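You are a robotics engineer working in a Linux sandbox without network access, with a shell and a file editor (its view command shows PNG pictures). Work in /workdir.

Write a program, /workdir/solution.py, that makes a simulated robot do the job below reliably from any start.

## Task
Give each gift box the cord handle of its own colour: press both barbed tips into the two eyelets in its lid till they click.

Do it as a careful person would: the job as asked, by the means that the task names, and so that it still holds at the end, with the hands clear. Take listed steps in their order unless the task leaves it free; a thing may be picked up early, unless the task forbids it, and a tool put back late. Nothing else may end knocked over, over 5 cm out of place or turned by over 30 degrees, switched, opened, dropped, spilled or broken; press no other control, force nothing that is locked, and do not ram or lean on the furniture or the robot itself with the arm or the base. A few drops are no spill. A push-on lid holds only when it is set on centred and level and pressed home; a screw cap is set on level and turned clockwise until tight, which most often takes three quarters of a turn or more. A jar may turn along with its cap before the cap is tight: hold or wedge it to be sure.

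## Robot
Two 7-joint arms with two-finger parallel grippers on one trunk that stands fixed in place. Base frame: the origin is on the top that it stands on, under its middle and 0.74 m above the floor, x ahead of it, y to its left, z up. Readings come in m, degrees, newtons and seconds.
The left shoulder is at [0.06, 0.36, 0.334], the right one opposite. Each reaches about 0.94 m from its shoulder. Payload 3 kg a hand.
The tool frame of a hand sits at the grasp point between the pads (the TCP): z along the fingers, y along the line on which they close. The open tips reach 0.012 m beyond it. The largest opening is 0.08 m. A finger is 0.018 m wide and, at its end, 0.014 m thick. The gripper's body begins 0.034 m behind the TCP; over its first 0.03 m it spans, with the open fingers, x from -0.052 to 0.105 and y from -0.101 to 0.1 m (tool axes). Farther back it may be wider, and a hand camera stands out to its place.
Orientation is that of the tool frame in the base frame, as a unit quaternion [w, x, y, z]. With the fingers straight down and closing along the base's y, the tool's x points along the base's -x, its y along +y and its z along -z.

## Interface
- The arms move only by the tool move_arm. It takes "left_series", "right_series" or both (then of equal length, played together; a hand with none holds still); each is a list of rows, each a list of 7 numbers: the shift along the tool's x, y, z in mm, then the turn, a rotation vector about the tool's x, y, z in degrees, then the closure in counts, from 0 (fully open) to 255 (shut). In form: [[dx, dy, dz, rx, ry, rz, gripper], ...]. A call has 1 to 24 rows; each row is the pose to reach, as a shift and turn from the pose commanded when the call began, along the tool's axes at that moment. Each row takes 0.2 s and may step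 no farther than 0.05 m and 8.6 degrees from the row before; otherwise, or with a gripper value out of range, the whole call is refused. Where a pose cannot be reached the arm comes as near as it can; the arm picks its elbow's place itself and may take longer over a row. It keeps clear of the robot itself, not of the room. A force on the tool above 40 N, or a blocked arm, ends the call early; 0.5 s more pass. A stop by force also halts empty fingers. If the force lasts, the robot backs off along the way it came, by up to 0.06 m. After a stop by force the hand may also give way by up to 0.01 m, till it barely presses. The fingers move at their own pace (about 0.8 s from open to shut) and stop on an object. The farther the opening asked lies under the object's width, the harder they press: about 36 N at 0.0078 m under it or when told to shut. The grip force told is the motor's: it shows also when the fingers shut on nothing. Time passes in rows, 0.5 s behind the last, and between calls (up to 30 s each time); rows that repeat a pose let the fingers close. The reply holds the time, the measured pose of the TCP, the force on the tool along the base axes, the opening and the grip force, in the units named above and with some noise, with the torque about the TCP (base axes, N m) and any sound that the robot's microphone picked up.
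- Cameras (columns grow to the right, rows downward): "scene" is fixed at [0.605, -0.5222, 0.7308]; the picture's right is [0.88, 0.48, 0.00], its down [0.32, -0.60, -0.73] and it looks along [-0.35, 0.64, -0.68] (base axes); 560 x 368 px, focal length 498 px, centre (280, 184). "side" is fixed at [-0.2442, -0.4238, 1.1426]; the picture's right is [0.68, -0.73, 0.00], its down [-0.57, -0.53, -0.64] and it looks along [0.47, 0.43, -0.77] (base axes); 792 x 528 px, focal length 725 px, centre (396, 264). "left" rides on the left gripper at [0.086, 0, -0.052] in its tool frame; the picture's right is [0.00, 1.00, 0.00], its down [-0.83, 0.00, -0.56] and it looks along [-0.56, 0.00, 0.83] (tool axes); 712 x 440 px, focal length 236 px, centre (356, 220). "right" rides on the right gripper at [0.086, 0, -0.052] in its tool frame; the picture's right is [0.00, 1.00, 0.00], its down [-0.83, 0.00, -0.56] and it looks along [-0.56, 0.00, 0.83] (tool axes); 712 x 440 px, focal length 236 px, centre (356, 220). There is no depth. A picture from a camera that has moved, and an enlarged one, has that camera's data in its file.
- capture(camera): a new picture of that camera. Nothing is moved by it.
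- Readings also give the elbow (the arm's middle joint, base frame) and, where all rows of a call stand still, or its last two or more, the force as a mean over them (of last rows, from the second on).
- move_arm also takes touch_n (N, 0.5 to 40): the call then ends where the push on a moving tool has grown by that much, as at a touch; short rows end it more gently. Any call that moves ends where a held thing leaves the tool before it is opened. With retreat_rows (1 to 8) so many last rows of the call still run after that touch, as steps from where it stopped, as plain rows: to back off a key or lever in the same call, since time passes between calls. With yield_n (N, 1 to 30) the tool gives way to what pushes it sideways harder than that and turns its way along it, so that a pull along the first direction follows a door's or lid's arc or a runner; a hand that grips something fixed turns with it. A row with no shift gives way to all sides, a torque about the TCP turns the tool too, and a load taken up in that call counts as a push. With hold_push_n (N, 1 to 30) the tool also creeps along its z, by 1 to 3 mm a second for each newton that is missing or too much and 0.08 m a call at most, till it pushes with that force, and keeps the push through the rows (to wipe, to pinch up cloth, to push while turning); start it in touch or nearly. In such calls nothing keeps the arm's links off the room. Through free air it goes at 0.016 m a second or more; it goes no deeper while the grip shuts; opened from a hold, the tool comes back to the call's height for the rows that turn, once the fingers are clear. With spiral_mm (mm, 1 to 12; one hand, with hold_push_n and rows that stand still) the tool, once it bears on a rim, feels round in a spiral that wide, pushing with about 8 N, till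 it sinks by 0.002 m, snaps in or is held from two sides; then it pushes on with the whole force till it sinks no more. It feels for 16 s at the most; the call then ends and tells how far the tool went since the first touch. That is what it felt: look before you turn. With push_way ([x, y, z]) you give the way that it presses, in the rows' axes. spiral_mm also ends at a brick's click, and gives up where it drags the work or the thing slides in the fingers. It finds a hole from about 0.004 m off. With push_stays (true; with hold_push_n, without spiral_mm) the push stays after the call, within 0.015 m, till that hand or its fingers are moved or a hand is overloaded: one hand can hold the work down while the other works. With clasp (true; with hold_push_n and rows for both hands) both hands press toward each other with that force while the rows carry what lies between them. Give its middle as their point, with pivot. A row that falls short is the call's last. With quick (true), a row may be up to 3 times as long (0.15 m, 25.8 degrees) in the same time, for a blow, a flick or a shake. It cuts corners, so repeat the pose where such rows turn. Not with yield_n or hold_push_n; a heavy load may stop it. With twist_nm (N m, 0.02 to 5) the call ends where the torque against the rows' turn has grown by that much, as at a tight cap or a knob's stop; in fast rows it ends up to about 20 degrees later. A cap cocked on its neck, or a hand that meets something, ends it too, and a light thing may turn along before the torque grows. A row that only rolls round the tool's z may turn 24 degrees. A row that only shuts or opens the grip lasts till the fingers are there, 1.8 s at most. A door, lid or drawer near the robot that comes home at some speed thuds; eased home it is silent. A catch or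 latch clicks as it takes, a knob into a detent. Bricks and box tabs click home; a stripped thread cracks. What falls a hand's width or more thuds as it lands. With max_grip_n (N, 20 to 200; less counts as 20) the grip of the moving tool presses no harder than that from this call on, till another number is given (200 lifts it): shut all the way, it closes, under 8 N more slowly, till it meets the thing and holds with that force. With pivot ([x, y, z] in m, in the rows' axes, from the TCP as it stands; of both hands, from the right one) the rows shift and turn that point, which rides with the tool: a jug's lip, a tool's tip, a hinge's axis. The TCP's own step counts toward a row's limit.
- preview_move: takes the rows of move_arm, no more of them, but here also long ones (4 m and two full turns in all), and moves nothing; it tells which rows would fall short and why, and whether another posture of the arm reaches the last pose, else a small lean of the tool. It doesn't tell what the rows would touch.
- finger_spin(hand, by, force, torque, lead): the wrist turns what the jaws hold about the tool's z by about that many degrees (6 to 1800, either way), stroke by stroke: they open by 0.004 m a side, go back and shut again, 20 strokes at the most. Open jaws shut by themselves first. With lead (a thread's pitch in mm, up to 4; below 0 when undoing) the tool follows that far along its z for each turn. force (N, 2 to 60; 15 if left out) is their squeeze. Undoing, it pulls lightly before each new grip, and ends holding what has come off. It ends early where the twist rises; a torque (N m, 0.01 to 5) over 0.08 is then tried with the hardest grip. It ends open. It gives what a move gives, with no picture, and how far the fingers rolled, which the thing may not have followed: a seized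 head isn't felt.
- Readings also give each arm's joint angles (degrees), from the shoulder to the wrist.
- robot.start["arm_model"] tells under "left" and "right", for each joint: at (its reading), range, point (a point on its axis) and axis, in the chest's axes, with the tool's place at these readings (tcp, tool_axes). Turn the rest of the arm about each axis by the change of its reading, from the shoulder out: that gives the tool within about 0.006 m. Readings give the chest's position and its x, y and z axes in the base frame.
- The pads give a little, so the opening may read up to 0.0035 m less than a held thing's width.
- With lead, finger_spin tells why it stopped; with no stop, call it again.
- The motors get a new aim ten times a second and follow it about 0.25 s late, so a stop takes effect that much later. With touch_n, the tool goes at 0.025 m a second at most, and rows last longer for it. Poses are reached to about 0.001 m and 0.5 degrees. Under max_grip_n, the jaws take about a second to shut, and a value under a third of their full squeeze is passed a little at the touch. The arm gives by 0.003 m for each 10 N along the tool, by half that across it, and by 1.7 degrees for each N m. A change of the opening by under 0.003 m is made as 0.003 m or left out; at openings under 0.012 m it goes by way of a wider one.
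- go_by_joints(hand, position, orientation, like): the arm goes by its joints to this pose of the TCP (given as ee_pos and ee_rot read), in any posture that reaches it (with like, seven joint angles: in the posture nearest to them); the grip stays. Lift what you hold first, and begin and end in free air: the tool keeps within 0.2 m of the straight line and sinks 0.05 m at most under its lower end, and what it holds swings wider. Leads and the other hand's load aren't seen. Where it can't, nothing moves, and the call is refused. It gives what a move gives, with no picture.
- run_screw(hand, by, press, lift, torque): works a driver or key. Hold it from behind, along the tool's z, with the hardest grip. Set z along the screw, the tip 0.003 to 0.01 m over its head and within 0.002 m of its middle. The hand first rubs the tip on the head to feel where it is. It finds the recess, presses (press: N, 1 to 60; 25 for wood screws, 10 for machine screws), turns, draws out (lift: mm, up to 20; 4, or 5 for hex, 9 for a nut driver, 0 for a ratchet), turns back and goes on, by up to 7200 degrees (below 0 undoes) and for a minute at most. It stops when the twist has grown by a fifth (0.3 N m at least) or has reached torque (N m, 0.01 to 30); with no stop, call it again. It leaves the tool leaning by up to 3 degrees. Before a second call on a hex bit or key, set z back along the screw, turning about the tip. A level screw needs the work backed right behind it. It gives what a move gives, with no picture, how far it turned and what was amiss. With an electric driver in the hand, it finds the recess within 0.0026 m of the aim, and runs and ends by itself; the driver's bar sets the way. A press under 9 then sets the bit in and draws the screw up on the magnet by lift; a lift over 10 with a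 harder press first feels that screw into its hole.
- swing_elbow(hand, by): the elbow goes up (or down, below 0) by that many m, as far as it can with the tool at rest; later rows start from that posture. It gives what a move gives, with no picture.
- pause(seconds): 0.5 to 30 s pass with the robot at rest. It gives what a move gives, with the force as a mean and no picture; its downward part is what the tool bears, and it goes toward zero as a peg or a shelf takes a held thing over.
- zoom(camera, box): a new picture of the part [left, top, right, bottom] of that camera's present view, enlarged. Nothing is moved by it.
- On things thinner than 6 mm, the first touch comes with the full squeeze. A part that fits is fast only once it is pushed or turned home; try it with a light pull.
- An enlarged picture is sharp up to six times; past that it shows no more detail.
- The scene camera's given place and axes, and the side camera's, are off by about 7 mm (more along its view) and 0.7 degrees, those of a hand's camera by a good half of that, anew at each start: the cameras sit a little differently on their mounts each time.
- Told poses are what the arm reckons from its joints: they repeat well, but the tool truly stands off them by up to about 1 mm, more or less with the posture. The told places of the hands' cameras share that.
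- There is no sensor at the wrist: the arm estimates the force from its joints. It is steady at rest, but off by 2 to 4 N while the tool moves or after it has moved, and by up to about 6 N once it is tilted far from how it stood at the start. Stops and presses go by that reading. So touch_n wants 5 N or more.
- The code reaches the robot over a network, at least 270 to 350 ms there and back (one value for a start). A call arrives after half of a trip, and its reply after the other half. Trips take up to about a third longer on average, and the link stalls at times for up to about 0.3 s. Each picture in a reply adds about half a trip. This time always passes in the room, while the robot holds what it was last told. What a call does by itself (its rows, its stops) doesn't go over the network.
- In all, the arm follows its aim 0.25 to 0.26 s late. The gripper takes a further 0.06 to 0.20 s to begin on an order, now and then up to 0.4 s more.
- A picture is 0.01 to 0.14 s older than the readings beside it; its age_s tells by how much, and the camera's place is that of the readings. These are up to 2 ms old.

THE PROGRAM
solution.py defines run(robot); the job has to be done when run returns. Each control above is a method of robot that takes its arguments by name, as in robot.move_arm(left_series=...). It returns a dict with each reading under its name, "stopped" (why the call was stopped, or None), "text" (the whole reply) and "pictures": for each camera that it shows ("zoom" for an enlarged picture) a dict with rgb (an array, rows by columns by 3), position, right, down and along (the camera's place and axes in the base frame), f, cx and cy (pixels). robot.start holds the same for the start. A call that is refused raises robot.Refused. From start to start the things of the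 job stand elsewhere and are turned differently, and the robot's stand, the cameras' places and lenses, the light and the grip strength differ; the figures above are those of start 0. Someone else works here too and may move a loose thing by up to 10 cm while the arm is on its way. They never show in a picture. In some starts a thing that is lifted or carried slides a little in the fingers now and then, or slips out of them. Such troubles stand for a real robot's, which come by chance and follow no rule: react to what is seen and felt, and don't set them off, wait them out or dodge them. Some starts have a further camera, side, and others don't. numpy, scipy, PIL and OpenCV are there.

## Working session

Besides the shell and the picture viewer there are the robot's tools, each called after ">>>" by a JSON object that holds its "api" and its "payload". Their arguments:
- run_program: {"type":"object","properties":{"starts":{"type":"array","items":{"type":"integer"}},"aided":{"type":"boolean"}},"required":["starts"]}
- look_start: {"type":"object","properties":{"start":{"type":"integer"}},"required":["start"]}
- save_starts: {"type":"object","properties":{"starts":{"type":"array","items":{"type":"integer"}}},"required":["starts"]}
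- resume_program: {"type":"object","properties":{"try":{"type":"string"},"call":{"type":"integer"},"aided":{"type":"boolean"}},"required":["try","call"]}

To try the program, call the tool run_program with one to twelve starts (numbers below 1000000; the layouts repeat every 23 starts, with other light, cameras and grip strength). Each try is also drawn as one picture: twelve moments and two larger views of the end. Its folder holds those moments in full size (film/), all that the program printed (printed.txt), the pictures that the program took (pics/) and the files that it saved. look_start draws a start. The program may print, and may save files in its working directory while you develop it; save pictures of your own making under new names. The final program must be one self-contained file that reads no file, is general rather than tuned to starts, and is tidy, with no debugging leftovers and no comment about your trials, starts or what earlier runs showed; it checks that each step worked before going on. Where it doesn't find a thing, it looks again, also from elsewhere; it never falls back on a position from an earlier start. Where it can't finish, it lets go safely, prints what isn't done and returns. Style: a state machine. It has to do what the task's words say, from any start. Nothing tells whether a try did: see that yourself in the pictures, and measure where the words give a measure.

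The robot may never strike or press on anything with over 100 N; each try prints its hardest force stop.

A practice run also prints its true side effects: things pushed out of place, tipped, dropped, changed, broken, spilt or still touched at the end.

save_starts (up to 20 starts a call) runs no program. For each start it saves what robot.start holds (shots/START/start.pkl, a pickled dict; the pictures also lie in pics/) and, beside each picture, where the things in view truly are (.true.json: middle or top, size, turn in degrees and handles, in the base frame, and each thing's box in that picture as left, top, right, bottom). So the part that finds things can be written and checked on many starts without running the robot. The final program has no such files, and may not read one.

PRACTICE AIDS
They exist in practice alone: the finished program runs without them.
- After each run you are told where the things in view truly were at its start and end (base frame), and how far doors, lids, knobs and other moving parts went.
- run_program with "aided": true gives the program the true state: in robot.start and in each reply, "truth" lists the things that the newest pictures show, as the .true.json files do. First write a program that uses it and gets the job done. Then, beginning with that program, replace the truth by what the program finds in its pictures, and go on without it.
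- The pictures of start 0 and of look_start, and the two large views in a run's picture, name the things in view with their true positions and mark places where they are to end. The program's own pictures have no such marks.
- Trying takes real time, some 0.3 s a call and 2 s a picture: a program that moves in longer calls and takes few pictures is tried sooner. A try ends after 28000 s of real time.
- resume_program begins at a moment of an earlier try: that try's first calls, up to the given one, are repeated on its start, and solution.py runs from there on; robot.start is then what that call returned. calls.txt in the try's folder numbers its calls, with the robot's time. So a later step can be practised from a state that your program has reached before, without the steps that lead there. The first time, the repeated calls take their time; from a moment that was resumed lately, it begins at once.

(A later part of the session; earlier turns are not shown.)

```bash
cd /workdir && ls -la . src dev && cat src/a_head.py src/b_view.py
```

```text
.:
total 64
drwxr-xr-x  8 agent agent  4096 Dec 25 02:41 .
drwxr-xr-x 22 root  root   4096 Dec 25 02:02 ..
drwxr-xr-x  2 agent agent  4096 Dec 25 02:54 dev
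-rw-r--r--  1 agent agent   669 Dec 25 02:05 montage.py
-rw-r--r--  1 agent agent   843 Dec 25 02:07 mp.py
drwxr-xr-x  2 agent agent  4096 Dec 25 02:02 pics
drwxr-xr-x 22 agent agent  4096 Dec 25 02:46 runs
drwxr-xr-x 14 agent agent  4096 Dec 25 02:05 shots
-rw-r--r--  1 agent agent 21717 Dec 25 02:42 solution.py
drwxr-xr-x  2 agent agent  4096 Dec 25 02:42 src
drwxr-xr-x  3 agent agent  4096 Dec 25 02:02 start0

dev:
total 96
drwxr-xr-x 2 agent agent 4096 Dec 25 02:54 .
drwxr-xr-x 8 agent agent 4096 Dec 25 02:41 ..
-rw-r--r-- 1 agent agent 2857 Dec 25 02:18 bk.py
-rw-r--r-- 1 agent agent 2612 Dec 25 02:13 cal1.py
-rw-r--r-- 1 agent agent  677 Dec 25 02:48 data.py
-rw-r--r-- 1 agent agent 1034 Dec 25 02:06 e1.py
-rw-r--r-- 1 agent agent  966 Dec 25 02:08 e2.py
-rw-r--r-- 1 agent agent 1088 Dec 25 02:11 e3.py
-rw-r--r-- 1 agent agent 1010 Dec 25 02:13 e4.py
-rw-r--r-- 1 agent agent 1728 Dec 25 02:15 e5.py
-rw-r--r-- 1 agent agent 1803 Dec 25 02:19 e6.py
-rw-r--r-- 1 agent agent 1331 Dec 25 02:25 e7.py
-rw-r--r-- 1 agent agent 1231 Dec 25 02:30 e8.py
-rw-r--r-- 1 agent agent 1920 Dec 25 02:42 g1.py
-rw-r--r-- 1 agent agent 2562 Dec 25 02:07 kin.py
-rw-r--r-- 1 agent agent 1406 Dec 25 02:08 kinc.py
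-rw-r--r-- 1 agent agent 3470 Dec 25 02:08 lib0.py
-rw-r--r-- 1 agent agent 2149 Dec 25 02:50 mounts.pkl
-rw-r--r-- 1 agent agent 1068 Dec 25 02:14 outl.py
-rw-r--r-- 1 agent agent  960 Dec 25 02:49 t1.py
-rw-r--r-- 1 agent agent 1868 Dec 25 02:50 t2.py
-rw-r--r-- 1 agent agent 1856 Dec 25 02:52 t3.py
-rw-r--r-- 1 agent agent 1193 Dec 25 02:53 t4.py
-rw-r--r-- 1 agent agent  897 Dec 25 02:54 t5.py

src:
total 56
drwxr-xr-x 2 agent agent  4096 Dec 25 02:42 .
drwxr-xr-x 8 agent agent  4096 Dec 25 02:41 ..
-rw-r--r-- 1 agent agent  4296 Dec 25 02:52 a_head.py
-rw-r--r-- 1 agent agent 11342 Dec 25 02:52 b_view.py
-rw-r--r-- 1 agent agent  8509 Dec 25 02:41 c_arm.py
-rw-r--r-- 1 agent agent 14433 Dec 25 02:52 d_world.py
"""Give each gift box the cord handle of its own colour.

A tip is taken off the table with leaning fingers, turned barb-down and pressed
into an eyelet till it clicks. While the first tip is carried to its box, the
second is laid out on the table where a hand can take it next.

Lengths are in m and angles in degrees. A hand pose is (x, y, z, heading, tilt).
"""
from dataclasses import dataclass, field
from itertools import product

import cv2
import numpy as np
from scipy.ndimage import gaussian_filter1d, map_coordinates
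from scipy.optimize import least_squares, minimize
from scipy.spatial.transform import Rotation

# The things.
BOX_HALF = np.array([0.060, 0.0375, 0.030])
LID_Z = 0.0605
EYELET_GAP = 0.072
EYELET_RADIUS = 0.0035
SLEEVE_LENGTH = 0.024
SLEEVE_RADIUS = 0.0063
BARB_LENGTH = 0.012
CORD_LENGTH = 0.21

# The hand.
CAMERA_AT = np.array([0.086, 0.0, -0.052])
CAMERA_AXES = np.array([[0.0, 1.0, 0.0], [-0.827, 0.0, -0.562], [-0.562, 0.0, 0.827]]).T
PARK_JOINTS = np.array([0.0, -40.0, 0.0, 100.0, 0.0, 120.0, 0.0])

# The method.
GRIP_BACK = 0.019
OPENING = 0.028
CARRY_Z = 0.34
LAY_OUT = 0.165
HOVER = 0.028
SLANTS = (40.0, 45.0, 34.0)

UP = np.array([0.0, 0.0, 1.0])


# ---------------------------------------------------------------- geometry

def heading(angle):
    """Level unit vector(s) at this angle from the base's x."""
    a = np.radians(angle)
    return np.stack([np.cos(a), np.sin(a), np.zeros_like(a)], -1)


def bearing(vector):
    return float(np.degrees(np.arctan2(vector[1], vector[0])))


def wrap(angle):
    return (angle + 180.0) % 360.0 - 180.0


def lean(angle, tilt):
    """Tool axes with the fingers leaning from straight down toward a heading, the camera behind them."""
    ahead, side = heading(angle), heading(np.add(angle, 90.0))
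    t = np.radians(tilt)[..., None]
    x = -np.cos(t) * ahead - np.sin(t) * UP
    z = np.sin(t) * ahead - np.cos(t) * UP
    return np.stack([x, np.broadcast_to(side, x.shape), z], -1)


def frames(poses):
    poses = np.asarray(poses, float)
    return poses[..., :3], lean(poses[..., 3], poses[..., 4])


def pose_with(tool_point, place, angle, tilt):
    """The pose that brings a point of the tool frame to a place."""
    return np.r_[place - lean(angle, tilt) @ tool_point, angle, tilt]


def raised(pose, by):
    return pose + np.r_[0.0, 0.0, by, 0.0, 0.0]


def at_height(pose, z):
    return raised(pose, z - pose[2])


def looking_at(target, distance, angle, tilt):
    """The pose that has the target in the middle of the hand camera's picture."""
    return pose_with(CAMERA_AT + distance * CAMERA_AXES[:, 2], target, angle, tilt)


def block_distance(points, centre, angle, half):
    axes = np.array([heading(angle), heading(angle + 90.0), UP]).T
    out = np.abs((points - centre) @ axes) - half
    return np.linalg.norm(np.maximum(out, 0.0), axis=-1) + np.minimum(out.max(-1), 0.0)


def rod_distance(points, start, end, radius):
    start, way = np.asarray(start, float), np.subtract(end, start)
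    share = np.clip((points - start) @ way / (way @ way), 0.0, 1.0)
    return np.linalg.norm(points - start - share[..., None] * way, axis=-1) - radius


def block_skin(low, high, spacing=21.0):
    """Points all over a block's faces, as spheres of no radius."""
    ticks = [np.linspace(a, b, int(np.ceil((b - a) / spacing)) + 1) for a, b in zip(low, high)]
    grid = np.array(list(product(*ticks)))
    skin = grid[((grid == low) | (grid == high)).any(1)]
    return np.c_[skin, np.zeros(len(skin))]


def hand_spheres():
    """The hand, its camera and the wrist as (x, y, z, radius) in the tool frame; the fingers are apart."""
    body = [block_skin((-17, -102, -60), (17, 102, -34)), block_skin((-28, -102, -110), (28, 102, -70)),
            block_skin((-52, -17, -83), (-30, 17, -45)), block_skin((75, -14, -84), (110, 14, -49)),
            [(x, 0, -105 + 0.4 * x, 8) for x in (40, 55, 70)],
            [(0, 0, z, 48) for z in (-130, -165, -200, -235)],
            [(0, y, -145, 25) for y in (-70, 70)]]
    gap = OPENING * 500
    fingers = [(x, side * (gap + y), z, 0) for x in (-9, 9) for side in (-1, 1)
               for y, z in ((0, 12), (14, 12), (14, -6), (26, -24))]
    return np.vstack(body) / 1000, np.array(fingers) / 1000


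HAND_BODY, HAND_FINGERS = hand_spheres()


# ---------------------------------------------------------------- pictures

class View:
    """A picture with its camera; the mount is the camera's shift and turn from its told place."""

    def __init__(self, picture, mount):
        self.picture = picture
        self.rgb = picture["rgb"]
        self.focal, self.middle = picture["f"], np.array([picture["cx"], picture["cy"]])
        told = np.array([picture["right"], picture["down"], picture["along"]]).T
        self.origin = picture["position"] + told @ mount[:3]
        self.axes = told @ Rotation.from_rotvec(mount[3:]).as_matrix()

    def pixels(self, points):
        """Array coordinates (column, row) of points."""
        seen = (points - self.origin) @ self.axes
        return self.middle - 0.5 + self.focal * seen[..., :2] / np.maximum(seen[..., 2:], 1e-3)

    def rays(self, pixels):
        flat = (pixels + 0.5 - self.middle) / self.focal
        rays = np.concatenate([flat, np.ones_like(flat[..., :1])], -1) @ self.axes.T
        return rays / np.linalg.norm(rays, axis=-1, keepdims=True)

    def on_level(self, pixels, z):
        rays = self.rays(np.asarray(pixels, float))
        return self.origin + rays * ((z - self.origin[2]) / np.minimum(rays[..., 2:], -1e-3))

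    def sample(self, points):
        """The colours seen at a grid of points; black where the picture doesn't reach."""
        where = self.pixels(points).astype(np.float32)
        return cv2.remap(self.rgb, where[..., 0], where[..., 1], cv2.INTER_LINEAR)


class Flat:
    """What a view shows of a level square, redrawn as seen from straight above."""

    def __init__(self, view, middle, reach, step):
        ticks = np.arange(-reach, reach + step / 2, step)
        self.step = step
        self.points = middle + np.stack([*np.meshgrid(ticks, ticks, indexing="ij"), np.zeros((len(ticks),) * 2)], -1)
        self.rgb = view.sample(self.points).astype(np.float32)

    def cells(self, points):
        return (points - self.points[0, 0])[..., :2] / self.step

    def at(self, layer, points):
        return map_coordinates(layer, np.moveaxis(self.cells(points), -1, 0), order=1)

    def disc(self, radius):
        size = int(radius / self.step)
        return (np.hypot(*np.mgrid[-size:size + 1, -size:size + 1]) <= radius / self.step).astype(np.uint8)

    def blur(self, layer, sigma):
        return cv2.GaussianBlur(layer.astype(np.float32), (0, 0), sigma / self.step)

    def outline(self, points):
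        """The cells inside the convex hull of points."""
        hull = cv2.convexHull(np.round(16 * self.cells(points)[:, ::-1]).clip(-1e6, 1e6).astype(np.int32))
        return cv2.fillConvexPoly(np.zeros(self.rgb.shape[:2], np.uint8), hull, 1, shift=4) > 0

    def blobs(self, mask, radius):
        """The mask's parts that are thick enough to hold a disc."""
        count, labels = cv2.connectedComponents(cv2.morphologyEx(mask.astype(np.uint8), cv2.MORPH_OPEN,
                                                                 self.disc(radius)))
        return [labels == label for label in range(1, count)]


def colour_plane(rgb):
    """Each colour as a complex number: its angle is the hue and its size the saturation."""
    rgb = rgb.astype(np.float32)
    return rgb @ np.exp(2j * np.pi / 3 * np.arange(3)).astype(np.complex64) / (rgb.max(-1) + 10)


def tint(rgb, hue):
    """How much each colour is of this hue, from 0 to 1."""
    colour = colour_plane(rgb) * np.complex64(np.exp(-1j * np.radians(hue)))
    return np.clip((colour.real - 1.1 * np.abs(colour.imag)) / 0.4, 0.0, 1.0)


def vivid_hues(view):
    """The hues of the strongly coloured things in a view."""
    colour = colour_plane(cv2.blur(view.rgb, (3, 3)))
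    counts = np.histogram(np.angle(colour[np.abs(colour) > 0.4], deg=True), 360, (-180, 180))[0]
    counts = gaussian_filter1d(counts.astype(float), 5.0, mode="wrap")
    tallest = np.max([np.roll(counts, shift) for shift in range(-25, 26)], 0)
    return np.flatnonzero((counts == tallest) & (counts > 0.03 * counts.max())) - 179.5


def polish(score, start, steps):
    """The nearby arguments that give the highest score, and that score."""
    simplex = np.vstack([np.zeros(len(steps)), np.eye(len(steps))])
    best = minimize(lambda change: -score(start + change * steps), simplex[0], method="Nelder-Mead",
                    options={"initial_simplex": simplex, "xatol": 0.03, "fatol": 1e-3})
    return start + best.x * steps, -best.fun


def find_eyelet(view, near, reach):
    """The middle of the pale or dark dot on a lid within reach of a place, or None."""
    flat = Flat(view, near, reach + 0.009, 0.0004)
    chroma = flat.blur(flat.rgb.max(-1) - flat.rgb.min(-1), 0.0005)
    lid = np.median(chroma)
    if lid < 15:
        return None
    lack = np.clip(1 - chroma / lid, 0.0, 1.0)
    dot = flat.disc(0.8 * EYELET_RADIUS)
    round_it = heading(np.arange(0.0, 360.0, 30.0)) * 0.007
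    inside = cv2.filter2D(lack, -1, dot / dot.sum())
    within = np.linalg.norm(flat.points - near, axis=-1) < reach
    places = flat.points[within]
    contrast = inside[within] - np.sort(flat.at(lack, places[:, None] + round_it), 1)[:, -2]
    if contrast.max() < 0.2:
        return None
    middle = places[contrast.argmax()]
    level = 0.4 * flat.at(inside, middle[None])[0]
    for _ in range(3):
        weight = np.clip(lack - level, 0.0, level) * (np.linalg.norm(flat.points - middle, axis=-1) < 0.0058)
        middle = np.average(flat.points.reshape(-1, 3), 0, weight.ravel() + 1e-9)
    return middle


def find_box(view, hue):
    """The box of this hue by its outline, or None."""
    flat = Flat(view, np.array([0.35, 0.0, LID_Z]), 0.52, 0.004)
    found = []
    for blob in flat.blobs(tint(flat.rgb, hue) > 0.5, 0.016):
        if not 0.6 < blob.sum() * flat.step ** 2 / (4 * BOX_HALF[0] * BOX_HALF[1]) < 3.5:
            continue
        middle = flat.points[blob].mean(0)
        near = Flat(view, middle, 0.13, 0.0015)
        parts = near.blobs(tint(near.rgb, hue) > 0.5, 0.004)
        if not parts:
            continue
        shape = max(parts, key=np.sum)

        def match(values):
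            corners = Box(hue, np.r_[values[:2], LID_Z], values[2]).corners()
            lid, whole = near.outline(corners[1::2]), near.outline(view.on_level(view.pixels(corners), LID_Z))
            return ((shape & lid).sum() - (shape & ~whole).sum()) / lid.sum()

        first = max((np.r_[middle[:2], angle] for angle in range(0, 180, 15)), key=match)
        found.append(polish(match, first, np.array([0.008, 0.008, 8.0])))
    values, score = max(found, key=lambda fit: fit[1], default=(None, 0.0))
    return Box(hue, np.r_[values[:2], LID_Z], values[2]) if score > 0.85 else None


def settle_on_eyelets(view, box, reach=0.008):
    """Move a box onto those of its empty eyelets that the view shows, and tell how many they are."""
    seen = {which: find_eyelet(view, box.eyelet(which), reach) for which in (0, 1) if not box.seated[which]}
    seen = {which: place for which, place in seen.items() if place is not None}
    if len(seen) == 2:
        if abs(np.linalg.norm(seen[1] - seen[0]) - EYELET_GAP) > 0.004:
            return 0
        box.angle = bearing(seen[1] - seen[0])
    if seen:
        box.middle = box.middle + np.mean([place - box.eyelet(which) for which, place in seen.items()], 0)
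    return len(seen)


def patch(along, across):
    return np.array(list(product(along, across))) / 1000


SLEEVE_SPOTS = patch(np.arange(-18.5, 0, 3.4), (-4.5, -1.5, 1.5, 4.5))
BESIDE_SPOTS = patch(np.arange(-17.0, 0, 3.0), (-8.5, 8.5))
AHEAD_SPOTS = patch((1.5, 4.0), (-4.5, -1.5, 1.5, 4.5))
BARB_SPOTS = patch((3.0, 5.0, 7.0, 9.0), (-1.0, 1.0))
BESIDE_BARB_SPOTS = patch((4.0, 8.0), (-7.0, 7.0))
CORD_SPOTS = patch((-25.0, -28.0), (0.0,))


def find_tips(view, box, boxes, middle, reach, step):
    """The flat-lying tips of a box's colour in a square of the table, and the places that their cord covers."""
    flat = Flat(view, np.r_[middle[:2], SLEEVE_RADIUS], reach, step)
    colour = tint(flat.rgb, box.hue)
    for other in boxes:
        hidden = flat.outline(view.on_level(view.pixels(other.corners()), SLEEVE_RADIUS))
        colour[cv2.dilate(hidden.astype(np.uint8), flat.disc(0.003)) > 0] = 0.0
    for blob in flat.blobs(colour > 0.5, 0.012):
        colour[cv2.dilate(blob.astype(np.uint8), flat.disc(0.006)) > 0] = 0.0
    soft, light = flat.blur(colour, 0.0007), flat.blur(np.log(flat.rgb.min(-1) + 10), 0.0007)

    def marks(values):
        axes = np.array([heading(values[2]), heading(values[2] + 90.0)])

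        def mean(layer, spots):
            return flat.at(layer, np.r_[values[:2], 0.0] + spots @ axes).mean()

        barb = np.clip(mean(light, BARB_SPOTS) - mean(light, BESIDE_BARB_SPOTS), -0.3, 0.6)
        return (mean(soft, SLEEVE_SPOTS), mean(soft, BESIDE_SPOTS), mean(soft, AHEAD_SPOTS),
                barb, mean(soft, CORD_SPOTS))

    def match(values):
        return np.dot(marks(values), (1.0, -0.6, -0.45, 0.4, 0.1))

    found = []
    for blob in flat.blobs(colour > 0.5, 0.004):
        places = flat.points[blob][:, :2]
        spread = np.linalg.eigh(np.cov(places.T))[1][:, 1]
        order = places[np.argsort(places @ spread)]
        parts = np.array_split(order, int(np.clip(len(order) * step ** 2 / 0.00016, 1, 6)))
        for part in parts:
            first = max((np.r_[part.mean(0) + 0.011 * heading(angle)[:2], angle] for angle in range(0, 360, 15)),
                        key=match)
            found.append(polish(match, first, np.array([0.002, 0.002, 8.0])))
    pieces = cv2.connectedComponents((colour > 0.3).astype(np.uint8))[1]
    tips = []
    for values, score in sorted(found, key=lambda fit: -fit[1]):
        tip = Tip(box, np.r_[values[:2], SLEEVE_RADIUS], wrap(values[2]), score)
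        if score > 0.68 and marks(values)[3] > 0.08 and all(tip.is_apart_from(other) for other in tips):
            tips.append(tip)
    on_pieces = [pieces[tuple(flat.cells(tip.middle).astype(int).clip(0, len(pieces) - 1))] for tip in tips]
    for tip, piece in zip(tips, on_pieces):
        tip.uncovered = on_pieces.count(piece) > 1
    return tips, flat.points[colour > 0.35]


def fit_mount(views, eyelets):
    """The camera's shift and turn that make these views agree on the eyelets, or None if they show too few."""
    sightings = []
    for view in views:
        seen = {k: find_eyelet(view, eyelet, 0.018) for k, eyelet in enumerate(eyelets)}
        seen = {k: view.pixels(place) for k, place in seen.items() if place is not None}
        if seen:
            sightings.append((view.picture, list(seen), np.array(list(seen.values()))))
    if len(sightings) < 4:
        return None

    def misses(values):
        mount, places = values[:6], values[6:].reshape(-1, 2)
        parts = [(View(picture, mount).on_level(pixels, LID_Z)[:, :2] - places[which]).ravel() / 0.0003
                 for picture, which, pixels in sightings]
        return np.concatenate(parts + [mount / np.repeat([0.004, 0.008], 3), (places - eyelets[:, :2]).ravel() / 0.02])

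    values = np.r_[np.zeros(6), eyelets[:, :2].ravel()]
    for scale in (10.0, 1.0):
        fit = least_squares(misses, values, loss="cauchy", f_scale=scale, x_scale=0.001)
        values = fit.x
    return values[:6] if np.median(np.abs(fit.fun)) < 2.0 else None
```

```bash
cd /workdir && cat src/c_arm.py
```

```text
# ---------------------------------------------------------------- the arms

class Chain:
    """An arm's kinematics, for many postures at once."""

    def __init__(self, model, chest):
        self.rest = np.array(model["at"])
        self.low, self.high = np.array(model["range"]).T
        self.points = np.array(model["point"]) + chest
        self.axes = np.array([axis / np.linalg.norm(axis) for axis in np.array(model["axis"])])
        self.cross = np.array([np.cross(np.eye(3), axis) for axis in self.axes])
        self.tcp = np.array(model["tcp"]) + chest
        self.tool = np.array(model["tool_axes"]).T

    def forward(self, joints):
        """The tool's places and axes, and each joint's point and axis."""
        count = len(joints)
        turn, shift = np.tile(np.eye(3), (count, 1, 1)), np.zeros((count, 3))
        points, axes = np.zeros((count, 7, 3)), np.zeros((count, 7, 3))
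        angles = np.radians(joints - self.rest)[..., None, None]
        for i, cross in enumerate(self.cross):
            points[:, i], axes[:, i] = turn @ self.points[i] + shift, turn @ self.axes[i]
            turn = turn @ (np.eye(3) + np.sin(angles[:, i]) * cross + (1 - np.cos(angles[:, i])) * (cross @ cross))
            shift = points[:, i] - turn @ self.points[i]
        return turn @ self.tcp + shift, turn @ self.tool, points, axes

    def seeds(self, place, turn):
        """First guesses for each tool pose, with the elbow and the wrist in several postures."""
        postures = np.array([(-0.8 * elbow, 30, elbow, 130, wrist, 30, 0)
                             for elbow in (30, 0, -30, -60) for wrist in (-100, 0, 100)], float)
        joints = np.tile(postures, (len(place), 1))
        place, turn = np.repeat(place, len(postures), 0), np.repeat(turn, len(postures), 0)
        reach = place - self.points[0]
        joints[:, 0] += np.degrees(np.arctan2(reach[:, 1], reach[:, 0])) * self.axes[0, 2]
        _, tool, _, axes = self.forward(joints)
        rest = tool.transpose(0, 2, 1) @ turn
        roll = np.arctan2(rest[:, 1, 0] - rest[:, 0, 1], rest[:, 0, 0] + rest[:, 1, 1])
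        joints[:, 6] += np.degrees(roll) * np.sign((axes[:, 6] * tool[:, :, 2]).sum(1))
        return joints, len(postures)

    def solve(self, place, turn, joints, fresh):
        """Joint angles near the given ones, and how far inside their ranges they are (below 0: no solution)."""
        joints = joints.copy()
        for _ in range(24 if fresh else 8):
            at, tool, points, axes = self.forward(joints)
            error = np.c_[place - at, 0.3 * Rotation.from_matrix(turn @ tool.transpose(0, 2, 1)).as_rotvec()]
            slope = np.concatenate([np.cross(axes, at[:, None] - points), 0.3 * axes], 2)
            if fresh:
                slope[:, 2] = 0.0
            step = slope @ np.linalg.solve(slope.transpose(0, 2, 1) @ slope + 1e-4 * np.eye(6), error[..., None])
            joints += np.degrees(step[..., 0] * np.minimum(1.0, 0.5 / (np.abs(step).max(1) + 1e-9)))
        if fresh:
            middle = (self.low + self.high) / 2
            joints = middle + wrap(joints - middle)
        margin = np.minimum(joints - self.low, self.high - joints).min(1)
        return joints, np.where(np.linalg.norm(error, axis=1) < 0.002, margin, -99.0)

    def link_spheres(self, joints):
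        """The elbow, the forearm and the wrist as spheres' middles."""
        points = self.forward(joints)[2]
        share = np.linspace(0.0, 1.0, 6)[:, None]
        return points[:, 3, None] * (1 - share) + points[:, 5, None] * share


class Arm:
    """One arm: its readings, its moves and its camera."""

    def __init__(self, robot, side):
        self.robot, self.side = robot, side
        self.chain = Chain(robot.start["arm_model"][side], np.array(robot.start["chest position"]))
        self.reply = robot.start
        self.closure = 0.0
        self.mount = np.zeros(6)
        self.calibrated = False
        self.parked = False
        lens = robot.start["pictures"][side]
        self.focal, self.picture_size = lens["f"], np.array(lens["rgb"].shape[1::-1])

    def read(self, name):
        return np.array(self.reply[f"{self.side}_{name}"], float)

    @property
    def place(self):
        return self.read("ee_pos")

    @property
    def turn(self):
        return Rotation.from_quat(np.roll(self.read("ee_rot"), -1)).as_matrix()

    @property
    def joints(self):
        return self.read("joint angles")

    @property
    def pose(self):
        turn = self.turn
        angle = bearing(turn[:, 1]) - 90.0
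        return np.r_[self.place, angle, np.degrees(np.arctan2(turn[:, 2] @ heading(angle), -turn[2, 2]))]

    def send(self, rows, **options):
        self.reply = self.robot.move_arm(**{f"{self.side}_series": rows}, **options)
        return not self.reply["stopped"]

    def row(self, origin, place, turn):
        shift = origin[1].T @ (place - origin[0]) * 1000
        spin = Rotation.from_matrix(origin[1].T @ turn).as_rotvec(degrees=True)
        return [*map(float, shift), *map(float, spin), self.closure]

    def steps(self, poses, stride, swing):
        """Tool frames from here through the poses, no more than a stride and a swing apart."""
        steps = [(self.place, self.turn)]
        for place, turn in zip(*frames(poses)):
            last_place, last_turn = steps[-1]
            spin = Rotation.from_matrix(last_turn.T @ turn).as_rotvec(degrees=True)
            count = int(max(np.linalg.norm(place - last_place) / stride, np.linalg.norm(spin) / swing)) + 1
            steps += [(last_place + (place - last_place) * share,
                       last_turn @ Rotation.from_rotvec(spin * share, degrees=True).as_matrix())
                      for share in np.arange(1, count + 1) / count]
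        return steps

    def reaches(self, poses):
        """Whether the robot expects to get through these poses from its present posture."""
        steps = self.steps(poses, 0.25, 30.0)
        rows = [self.row(steps[0], *step) for step in steps[1:25]]
        return "short" not in self.robot.preview_move(**{f"{self.side}_series": rows})["text"]

    def follow(self, poses, stride=0.035, **options):
        """Go through the poses in straight lines; tell whether the last one was reached."""
        steps = self.steps(poses, stride, 7.5)
        for first in range(0, len(steps) - 1, 22):
            if not self.send([self.row(steps[first], *step) for step in steps[first + 1:first + 23]], **options):
                return False
        return self.is_at(*steps[-1])

    def is_at(self, place, turn):
        off = Rotation.from_matrix(self.turn.T @ turn).magnitude()
        return np.linalg.norm(self.place - place) < 0.005 and np.degrees(off) < 3.0

    def nudge(self, shift, **options):
        """Shift the commanded pose by a short step in base axes."""
        row = self.row((np.zeros(3), self.turn), np.asarray(shift, float), self.turn)
        return self.send([row, row], **options)

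    def set_opening(self, width):
        self.closure = float(255 * (1 - width / 0.08))

    def grip(self, width):
        self.set_opening(width)
        self.send([[0, 0, 0, 0, 0, 0, self.closure]] * 3)

    def swing_to(self, joints):
        """Go to a posture by the joints; tell whether that worked."""
        place, turn = (part[0] for part in self.chain.forward(joints[None])[:2])
        quaternion = np.roll(Rotation.from_matrix(turn).as_quat(), 1)
        try:
            self.reply = self.robot.go_by_joints(hand=self.side, position=place.tolist(),
                                                 orientation=quaternion.tolist(), like=joints.tolist())
        except self.robot.Refused:
            return False
        return self.is_at(place, turn)

    def look(self, target=None, radius=None):
        """A picture from the hand's camera: all of it, or enlarged about a target."""
        if target is None:
            return View(self.robot.capture(camera=self.side)["pictures"][self.side], self.mount)
        seen = CAMERA_AXES.T @ (self.turn.T @ (target - self.place) - CAMERA_AT)
        depth, size = max(seen[2], 0.02), self.picture_size
        half = size / size[1] * np.clip(self.focal * radius / depth, size[1] / 12, size[1] / 2)
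        middle = np.clip(size / 2 + self.focal * seen[:2] / depth, half, size - half)
        box = np.round(np.r_[middle - half, middle + half]).astype(int).tolist()
        return View(self.robot.zoom(camera=self.side, box=box)["pictures"]["zoom"], self.mount)
```

```bash
cd /workdir && cat src/d_world.py
```

```text
# ---------------------------------------------------------------- the table and what is on it

@dataclass(eq=False)
class Box:
    hue: float
    middle: np.ndarray
    angle: float
    seated: list = field(default_factory=lambda: [False, False])
    mishaps: int = 0

    @property
    def empty(self):
        return [which for which in (0, 1) if not self.seated[which]]

    def eyelet(self, which):
        return self.middle + (which - 0.5) * EYELET_GAP * heading(self.angle)

    def corners(self):
        axes = np.array([heading(self.angle), heading(self.angle + 90.0), UP])
        return self.middle * [1, 1, 0.5] + (np.array(list(product((-1, 1), repeat=3))) * BOX_HALF) @ axes


@dataclass(eq=False)
class Tip:
    """A tip that lies flat: the middle of its sleeve's front face and its barb's heading.

    It is uncovered when its cord is seen unbroken all the way to the handle's other tip.
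    """
    box: Box
    front: np.ndarray
    angle: float
    score: float = 0.0
    uncovered: bool = False

    @property
    def middle(self):
        return self.front - SLEEVE_LENGTH / 2 * heading(self.angle)

    def is_apart_from(self, other):
        return np.linalg.norm(self.middle - other.middle) > 0.011


@dataclass(eq=False)
class Hold:
    """A tip in the fingers: its nose in the tool frame, and its slant from the tool's x toward the tool's z."""
    nose: np.ndarray
    slant: float

    @classmethod
    def of(cls, tip, place, turn):
        axis = heading(tip.angle) @ turn
        nose = (tip.front + BARB_LENGTH * heading(tip.angle) - place) @ turn
        return cls(nose * [1, 0, 1], bearing(axis[::2]))

    @property
    def axis(self):
        return heading(self.slant)[[0, 2, 1]]

    def upright(self, place, angle):
        """The hand's pose that has the nose at a place, pointing down."""
        return pose_with(self.nose, place, angle, 90.0 - self.slant)


class World:
    """What the arms have to keep clear of."""

    def __init__(self):
        self.boxes = []
        self.tips = []
        self.cords = {}
        self.chart_foot = 0.45

    def distance(self, points):
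        """From points to the nearest thing that stands on the table or round it."""
        x, y, z = np.moveaxis(points, -1, 0)
        behind = x - self.chart_foot
        gaps = [np.maximum(0.486 * z - 0.874 * behind, z - 0.235), 0.19 - behind, 0.62 - np.abs(y),
                rod_distance(points, (0, 0, 0), (0, 0, 0.04), 0.06),
                block_distance(points, (-0.015, 0, 0.1), 0.0, (0.1, 0.035, 0.02)),
                rod_distance(points, (0, 0, 0.1), (-0.17, 0, 0.8), 0.03)]
        for box in self.boxes:
            gaps.append(block_distance(points, box.middle * [1, 1, 0.5], box.angle, BOX_HALF))
            gaps += [rod_distance(points, box.eyelet(which), box.eyelet(which) + 0.03 * UP, 0.012)
                     for which in (0, 1) if box.seated[which]]
        return np.min(gaps, 0)

    def hand_cost(self, place, turn):
        """How tight it is for the hand at each tool pose; infinite where it would touch."""
        body = place[:, None] + HAND_BODY[:, :3] @ turn.transpose(0, 2, 1)
        fingers = place[:, None] + HAND_FINGERS[:, :3] @ turn.transpose(0, 2, 1)
        room = (np.minimum(self.distance(body), body[..., 2] + 0.004) - HAND_BODY[:, 3]).min(1)
        return 2 * squeeze(room, 0.005, 0.025) + squeeze(self.distance(fingers).min(1), 0.001, 0.004)

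    def clutter(self, start, end, radius, but=None):
        """How much of the handles, bar one box's, lies near a line on the table: from 0 to 1."""
        points = np.vstack([np.zeros((0, 3))] + [cord for box, cord in self.cords.items() if box is not but])
        flat = np.array([1.0, 1.0, 0.0])
        return min((rod_distance(points * flat, start * flat, end * flat, radius) < 0).sum() / (2500 * radius), 1.0)

    def arm_cost(self, arm, joints):
        links = arm.chain.link_spheres(joints)
        return squeeze(np.minimum(self.distance(links), links[..., 2]).min(1) - 0.065, 0.005, 0.05)


def squeeze(room, least, ample):
    """A cost that is nothing with ample room, 1 with the least, and infinite below that."""
    return np.where(room < least, np.inf, np.clip((ample - room) / (ample - least), 0.0, 1.0) ** 2)


# ---------------------------------------------------------------- planning

@dataclass(eq=False)
class Plan:
    cost: float
    arm: Arm
    poses: np.ndarray
    joints: np.ndarray
    about: object = None


def rate(world, arm, options, key=0, start=None):
    """Plans for those options (path, cost of its own, what it is about) that the arm can follow, easiest first.

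    The posture is chosen at the pose numbered key, unless the joints to start from are given.
    """
    if not options:
        return []
    paths = np.array([option[0] for option in options], float)
    length = paths.shape[1]
    place, turn = frames(paths)
    costs = np.zeros(len(paths))
    for k in sorted(range(length), key=lambda k: abs(k - key)):
        free = np.isfinite(costs)
        costs[free] = np.maximum(costs[free], world.hand_cost(place[free, k], turn[free, k]))
    index = np.flatnonzero(np.isfinite(costs))
    if not len(index):
        return []
    if start is None:
        first, count = arm.chain.seeds(place[index, key], turn[index, key])
        index = np.repeat(index, count)
    else:
        first = np.tile(start, (len(index), 1))
    joints, strain = np.zeros((len(index), length, 7)), np.zeros(len(index))
    for k in sorted(range(length), key=lambda k: abs(k - key)):
        guess = first if k == key else joints[:, k + np.sign(key - k)]
        joints[:, k], margin = arm.chain.solve(place[index, k], turn[index, k], guess, k == key and start is None)
        strain = np.maximum(strain, squeeze(margin, 3.0, 22.0) + world.arm_cost(arm, joints[:, k]))
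        keep = np.isfinite(strain)
        index, joints, strain = index[keep], joints[keep], strain[keep]
        if not len(index):
            return []
    total = costs[index] + strain + (joints[:, key, 2] / 150.0) ** 2
    best = {index[i]: i for i in np.argsort(-total)}
    return easiest(Plan(total[i] + options[n][1], arm, paths[n], joints[i], options[n][2]) for n, i in best.items())


def easiest(plans):
    return sorted(plans, key=lambda plan: plan.cost)


def route(world, arm, goal):
    """Postures to go through on the way to the goal: none if the direct way is free, else one higher up."""
    between = (arm.joints + goal) / 2
    ways = [[goal]] + [[between + [swing, -lift, 0, -lift / 2, 0, 0, 0], goal]
                       for lift in (15, 30) for swing in (0, -25)] + [[PARK_JOINTS, goal]]
    floor = min(arm.place[2], arm.chain.forward(goal[None])[0][0, 2]) - 0.035

    def cost(way):
        stops = [arm.joints, *way]
        joints = np.vstack([np.linspace(a, b, 14)[1:] for a, b in zip(stops, stops[1:])])
        place, turn = arm.chain.forward(joints)[:2]
        tight = np.minimum(world.hand_cost(place, turn) + world.arm_cost(arm, joints), 20.0)
        return tight.sum() + 50 * np.maximum(floor - place[:, 2], 0.0).sum() + len(way)

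    return sorted(ways, key=cost)


def grasp_pose(tip, angle, tilt):
    """The pose that has the sleeve between the pads and the fingers' lowest edge just off the table."""
    slope = np.radians(abs(tilt))
    place = tip.front - GRIP_BACK * heading(tip.angle)
    return np.r_[place[:2], 0.001 + 0.012 * np.cos(slope) + 0.009 * np.sin(slope), angle, tilt]


def way_down(grasp, top):
    return [at_height(grasp, top), raised(grasp, 0.11), raised(grasp, 0.035), grasp]


def way_in(hold, eyelet, angle):
    """From over the eyelet to the seat, and away along the fingers."""
    seat = hold.upright(eyelet - BARB_LENGTH * UP, angle)
    away = seat - np.r_[0.07 * lean(*seat[3:])[:, 2], 0.0, 0.0]
    return [hold.upright(eyelet + HOVER * UP, angle), seat, raised(away, 0.02)]


def way_across(start, end):
    """Up from the start, and turning on the way to the end."""
    end = np.r_[end[:3], start[3] + wrap(end[3] - start[3]), end[4]]
    top = max(start[2], end[2])
    return [at_height(start, max(start[2], 0.09))] + [
        at_height(start + (end - start) * share, max(top - 0.03, 0.13)) for share in (0.25, 0.5, 0.75)] + [end]


def blocked_fingers(world, tip):
    """How much lies where the open fingers come down beside a tip."""
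    place, side = tip.front - GRIP_BACK * heading(tip.angle), heading(tip.angle + 90.0)
    return sum(world.clutter(place + sign * 0.019 * side, place + sign * 0.024 * side, 0.008) for sign in (-1, 1))


def second_tip_ways(hold, box, start, angles):
    """Options for taking a tip from a pose to the last empty eyelet of its box, within the cord's reach."""
    eyelet, = (box.eyelet(which) for which in box.empty)
    to_first = bearing(box.middle - eyelet)
    options = []
    for angle in angles:
        path = way_across(start, hold.upright(eyelet + 0.085 * UP, angle)) + way_in(hold, eyelet, angle)
        hidden = abs(wrap(angle + 180.0 - to_first)) < 25.0
        options.append((path, (wrap(angle - start[3]) / 150.0) ** 2 + hidden, box.empty[0]))
    return options


def plan_second_tip(world, arms, tip, slants=SLANTS, spacing=15):
    """Plans for taking a tip whose cord is fast to the box, and pressing it in without a change of posture."""
    options = []
    for slant in slants:
        grasp = grasp_pose(tip, tip.angle + 180.0, -slant)
        if np.isfinite(world.hand_cost(*frames([grasp]))[0]):
            ways = second_tip_ways(Hold.of(tip, *frames(grasp)), tip.box, grasp, range(-120, 121, spacing))
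            options += [(way_down(grasp, 0.24) + path, cost + slant_cost(slant), tip) for path, cost, _ in ways]
    return easiest(plan for arm in arms for plan in rate(world, arm, options, key=3))


def slant_cost(slant):
    return ((slant - SLANTS[0]) / 15.0) ** 2


def lay_outs(world, arms, box):
    """For a box without tips: (eyelet, heading from it, cost) for each good way to lay out the second tip."""
    found = []
    for which, angle in product((0, 1), range(60, 301, 15)):
        eyelet, out = box.eyelet(which), heading(angle)
        box.seated[which] = True
        tip = Tip(box, (eyelet + LAY_OUT * out) * [1, 1, 0] + SLEEVE_RADIUS * UP, angle)
        plans = plan_second_tip(world, arms, tip, SLANTS[:1], 30)
        box.seated[which] = False
        if plans:
            mess = world.clutter(eyelet + (LAY_OUT - 0.05) * out, eyelet + (LAY_OUT + 0.02) * out, 0.04, but=box)
            found.append((which, angle, 0.7 * plans[0].cost + 2.0 * mess))
    return sorted(found, key=lambda way: way[2])[:8] or [(0, 180.0, 3.0), (1, 180.0, 3.0)]


def plan_first_tip(world, arm, hold, box, ways_out):
    """Plans for letting the hanging tip down on the table and going on from there to an eyelet."""
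    options = []
    for (which, out, cost), angle in product(ways_out, range(-120, 121, 15)):
        last = way_in(hold, box.eyelet(which), angle)
        hover = last[0]
        path = [np.r_[hover[:2] + far * heading(out)[:2], z, angle, hover[4] - upright]
                for far, z, upright in ((0.175, 0.31, 35), (0.175, 0.245, 30), (0.12, 0.17, 15), (0.06, 0.125, 5))]
        options.append((path + last, cost, which))
    return rate(world, arm, options, key=5)


def plan_first_grasp(world, arms, tip, ways_out):
    """Plans for taking a tip of a loose handle so that the same hand can press it in."""
    plans = []
    for arm, slant in product(arms, SLANTS):
        grasp = grasp_pose(tip, tip.angle + 180.0, -slant)
        for plan in rate(world, arm, [(way_down(grasp, CARRY_Z), slant_cost(slant), tip)], key=3):
            plans.append(plan)
    rated = []
    for plan in easiest(plans):
        if all(plan.arm is not other.arm for other in rated):
            onward = plan_first_tip(world, plan.arm, Hold.of(tip, *frames(plan.poses[3])), tip.box, ways_out)
            if onward:
                plan.cost += onward[0].cost
                rated.append(plan)
    return rated


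def plan_any_grasp(world, arms, tip):
    """Plans for taking a tip in whatever way there is room for, to lay it down better."""
    options = [(way_down(grasp_pose(tip, tip.angle + turn, tilt), 0.24), (tilt / 60.0) ** 2, tip)
               for turn, tilt in product((0.0, 180.0), (-42, -28, -14, 0, 14, 24))]
    return easiest(plan for arm in arms for plan in rate(world, arm, options, key=3))


def plan_lay_down(world, arms, arm, hold, box):
    """Plans for laying the held tip where it can be taken and pressed in."""
    start = arm.pose
    if any(box.seated):
        eyelet = box.eyelet(box.seated.index(True))
        spots = [(eyelet + far * heading(out), out + turn)
                 for far, out, turn in product((LAY_OUT,), range(75, 286, 15), (-60, -30, 0, 30, 60))]
        spots += [(eyelet + 0.11 * heading(out), out + 180 + turn)
                  for out, turn in product(range(90, 271, 30), (-45, 0, 45))]
    else:
        spots = [(np.array([x, y, 0.0]), angle) for x, y, angle in
                 product((0.2, 0.26, 0.32), np.arange(-0.24, 0.25, 0.06), (-45, 0, 45))]
    backward = hold.axis[0] < 0
    tilt = np.clip(-wrap(hold.slant - 180.0 * backward), -44.0, 24.0)
    options = []
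    for place, angle in spots:
        tip = Tip(box, place * [1, 1, 0] + SLEEVE_RADIUS * UP, angle)
        if not np.isfinite(world.hand_cost(*frames([grasp_pose(tip, angle + 180.0, -SLANTS[0])]))[0]):
            continue
        end = pose_with(hold.nose, tip.front + BARB_LENGTH * heading(angle), angle + 180.0 * (not backward), tilt)
        end[2] = max(end[2], grasp_pose(tip, 0.0, tilt)[2]) + 0.002
        mess = world.clutter(tip.front - 0.05 * heading(angle), tip.front, 0.04, but=box)
        detour = abs(np.linalg.norm(end[:2] - start[:2]) - 0.12) * 3 + (wrap(end[3] - start[3]) / 150.0) ** 2
        options.append((way_across(start, raised(end, 0.08)) + [end], 2.0 * mess + detour, tip))
    plans = rate(world, arm, options, start=arm.joints)[:12]
    for plan in plans:
        tip = plan.about
        if any(box.seated):
            again = plan_second_tip(world, arms, tip, SLANTS[:1], 30)
        else:
            path = way_down(grasp_pose(tip, tip.angle + 180.0, -SLANTS[0]), CARRY_Z)
            again = easiest(found for other in arms for found in rate(world, other, [(path, 0.0, tip)], key=3))
        plan.cost += again[0].cost if again else 10.0
    return easiest(plans)
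```

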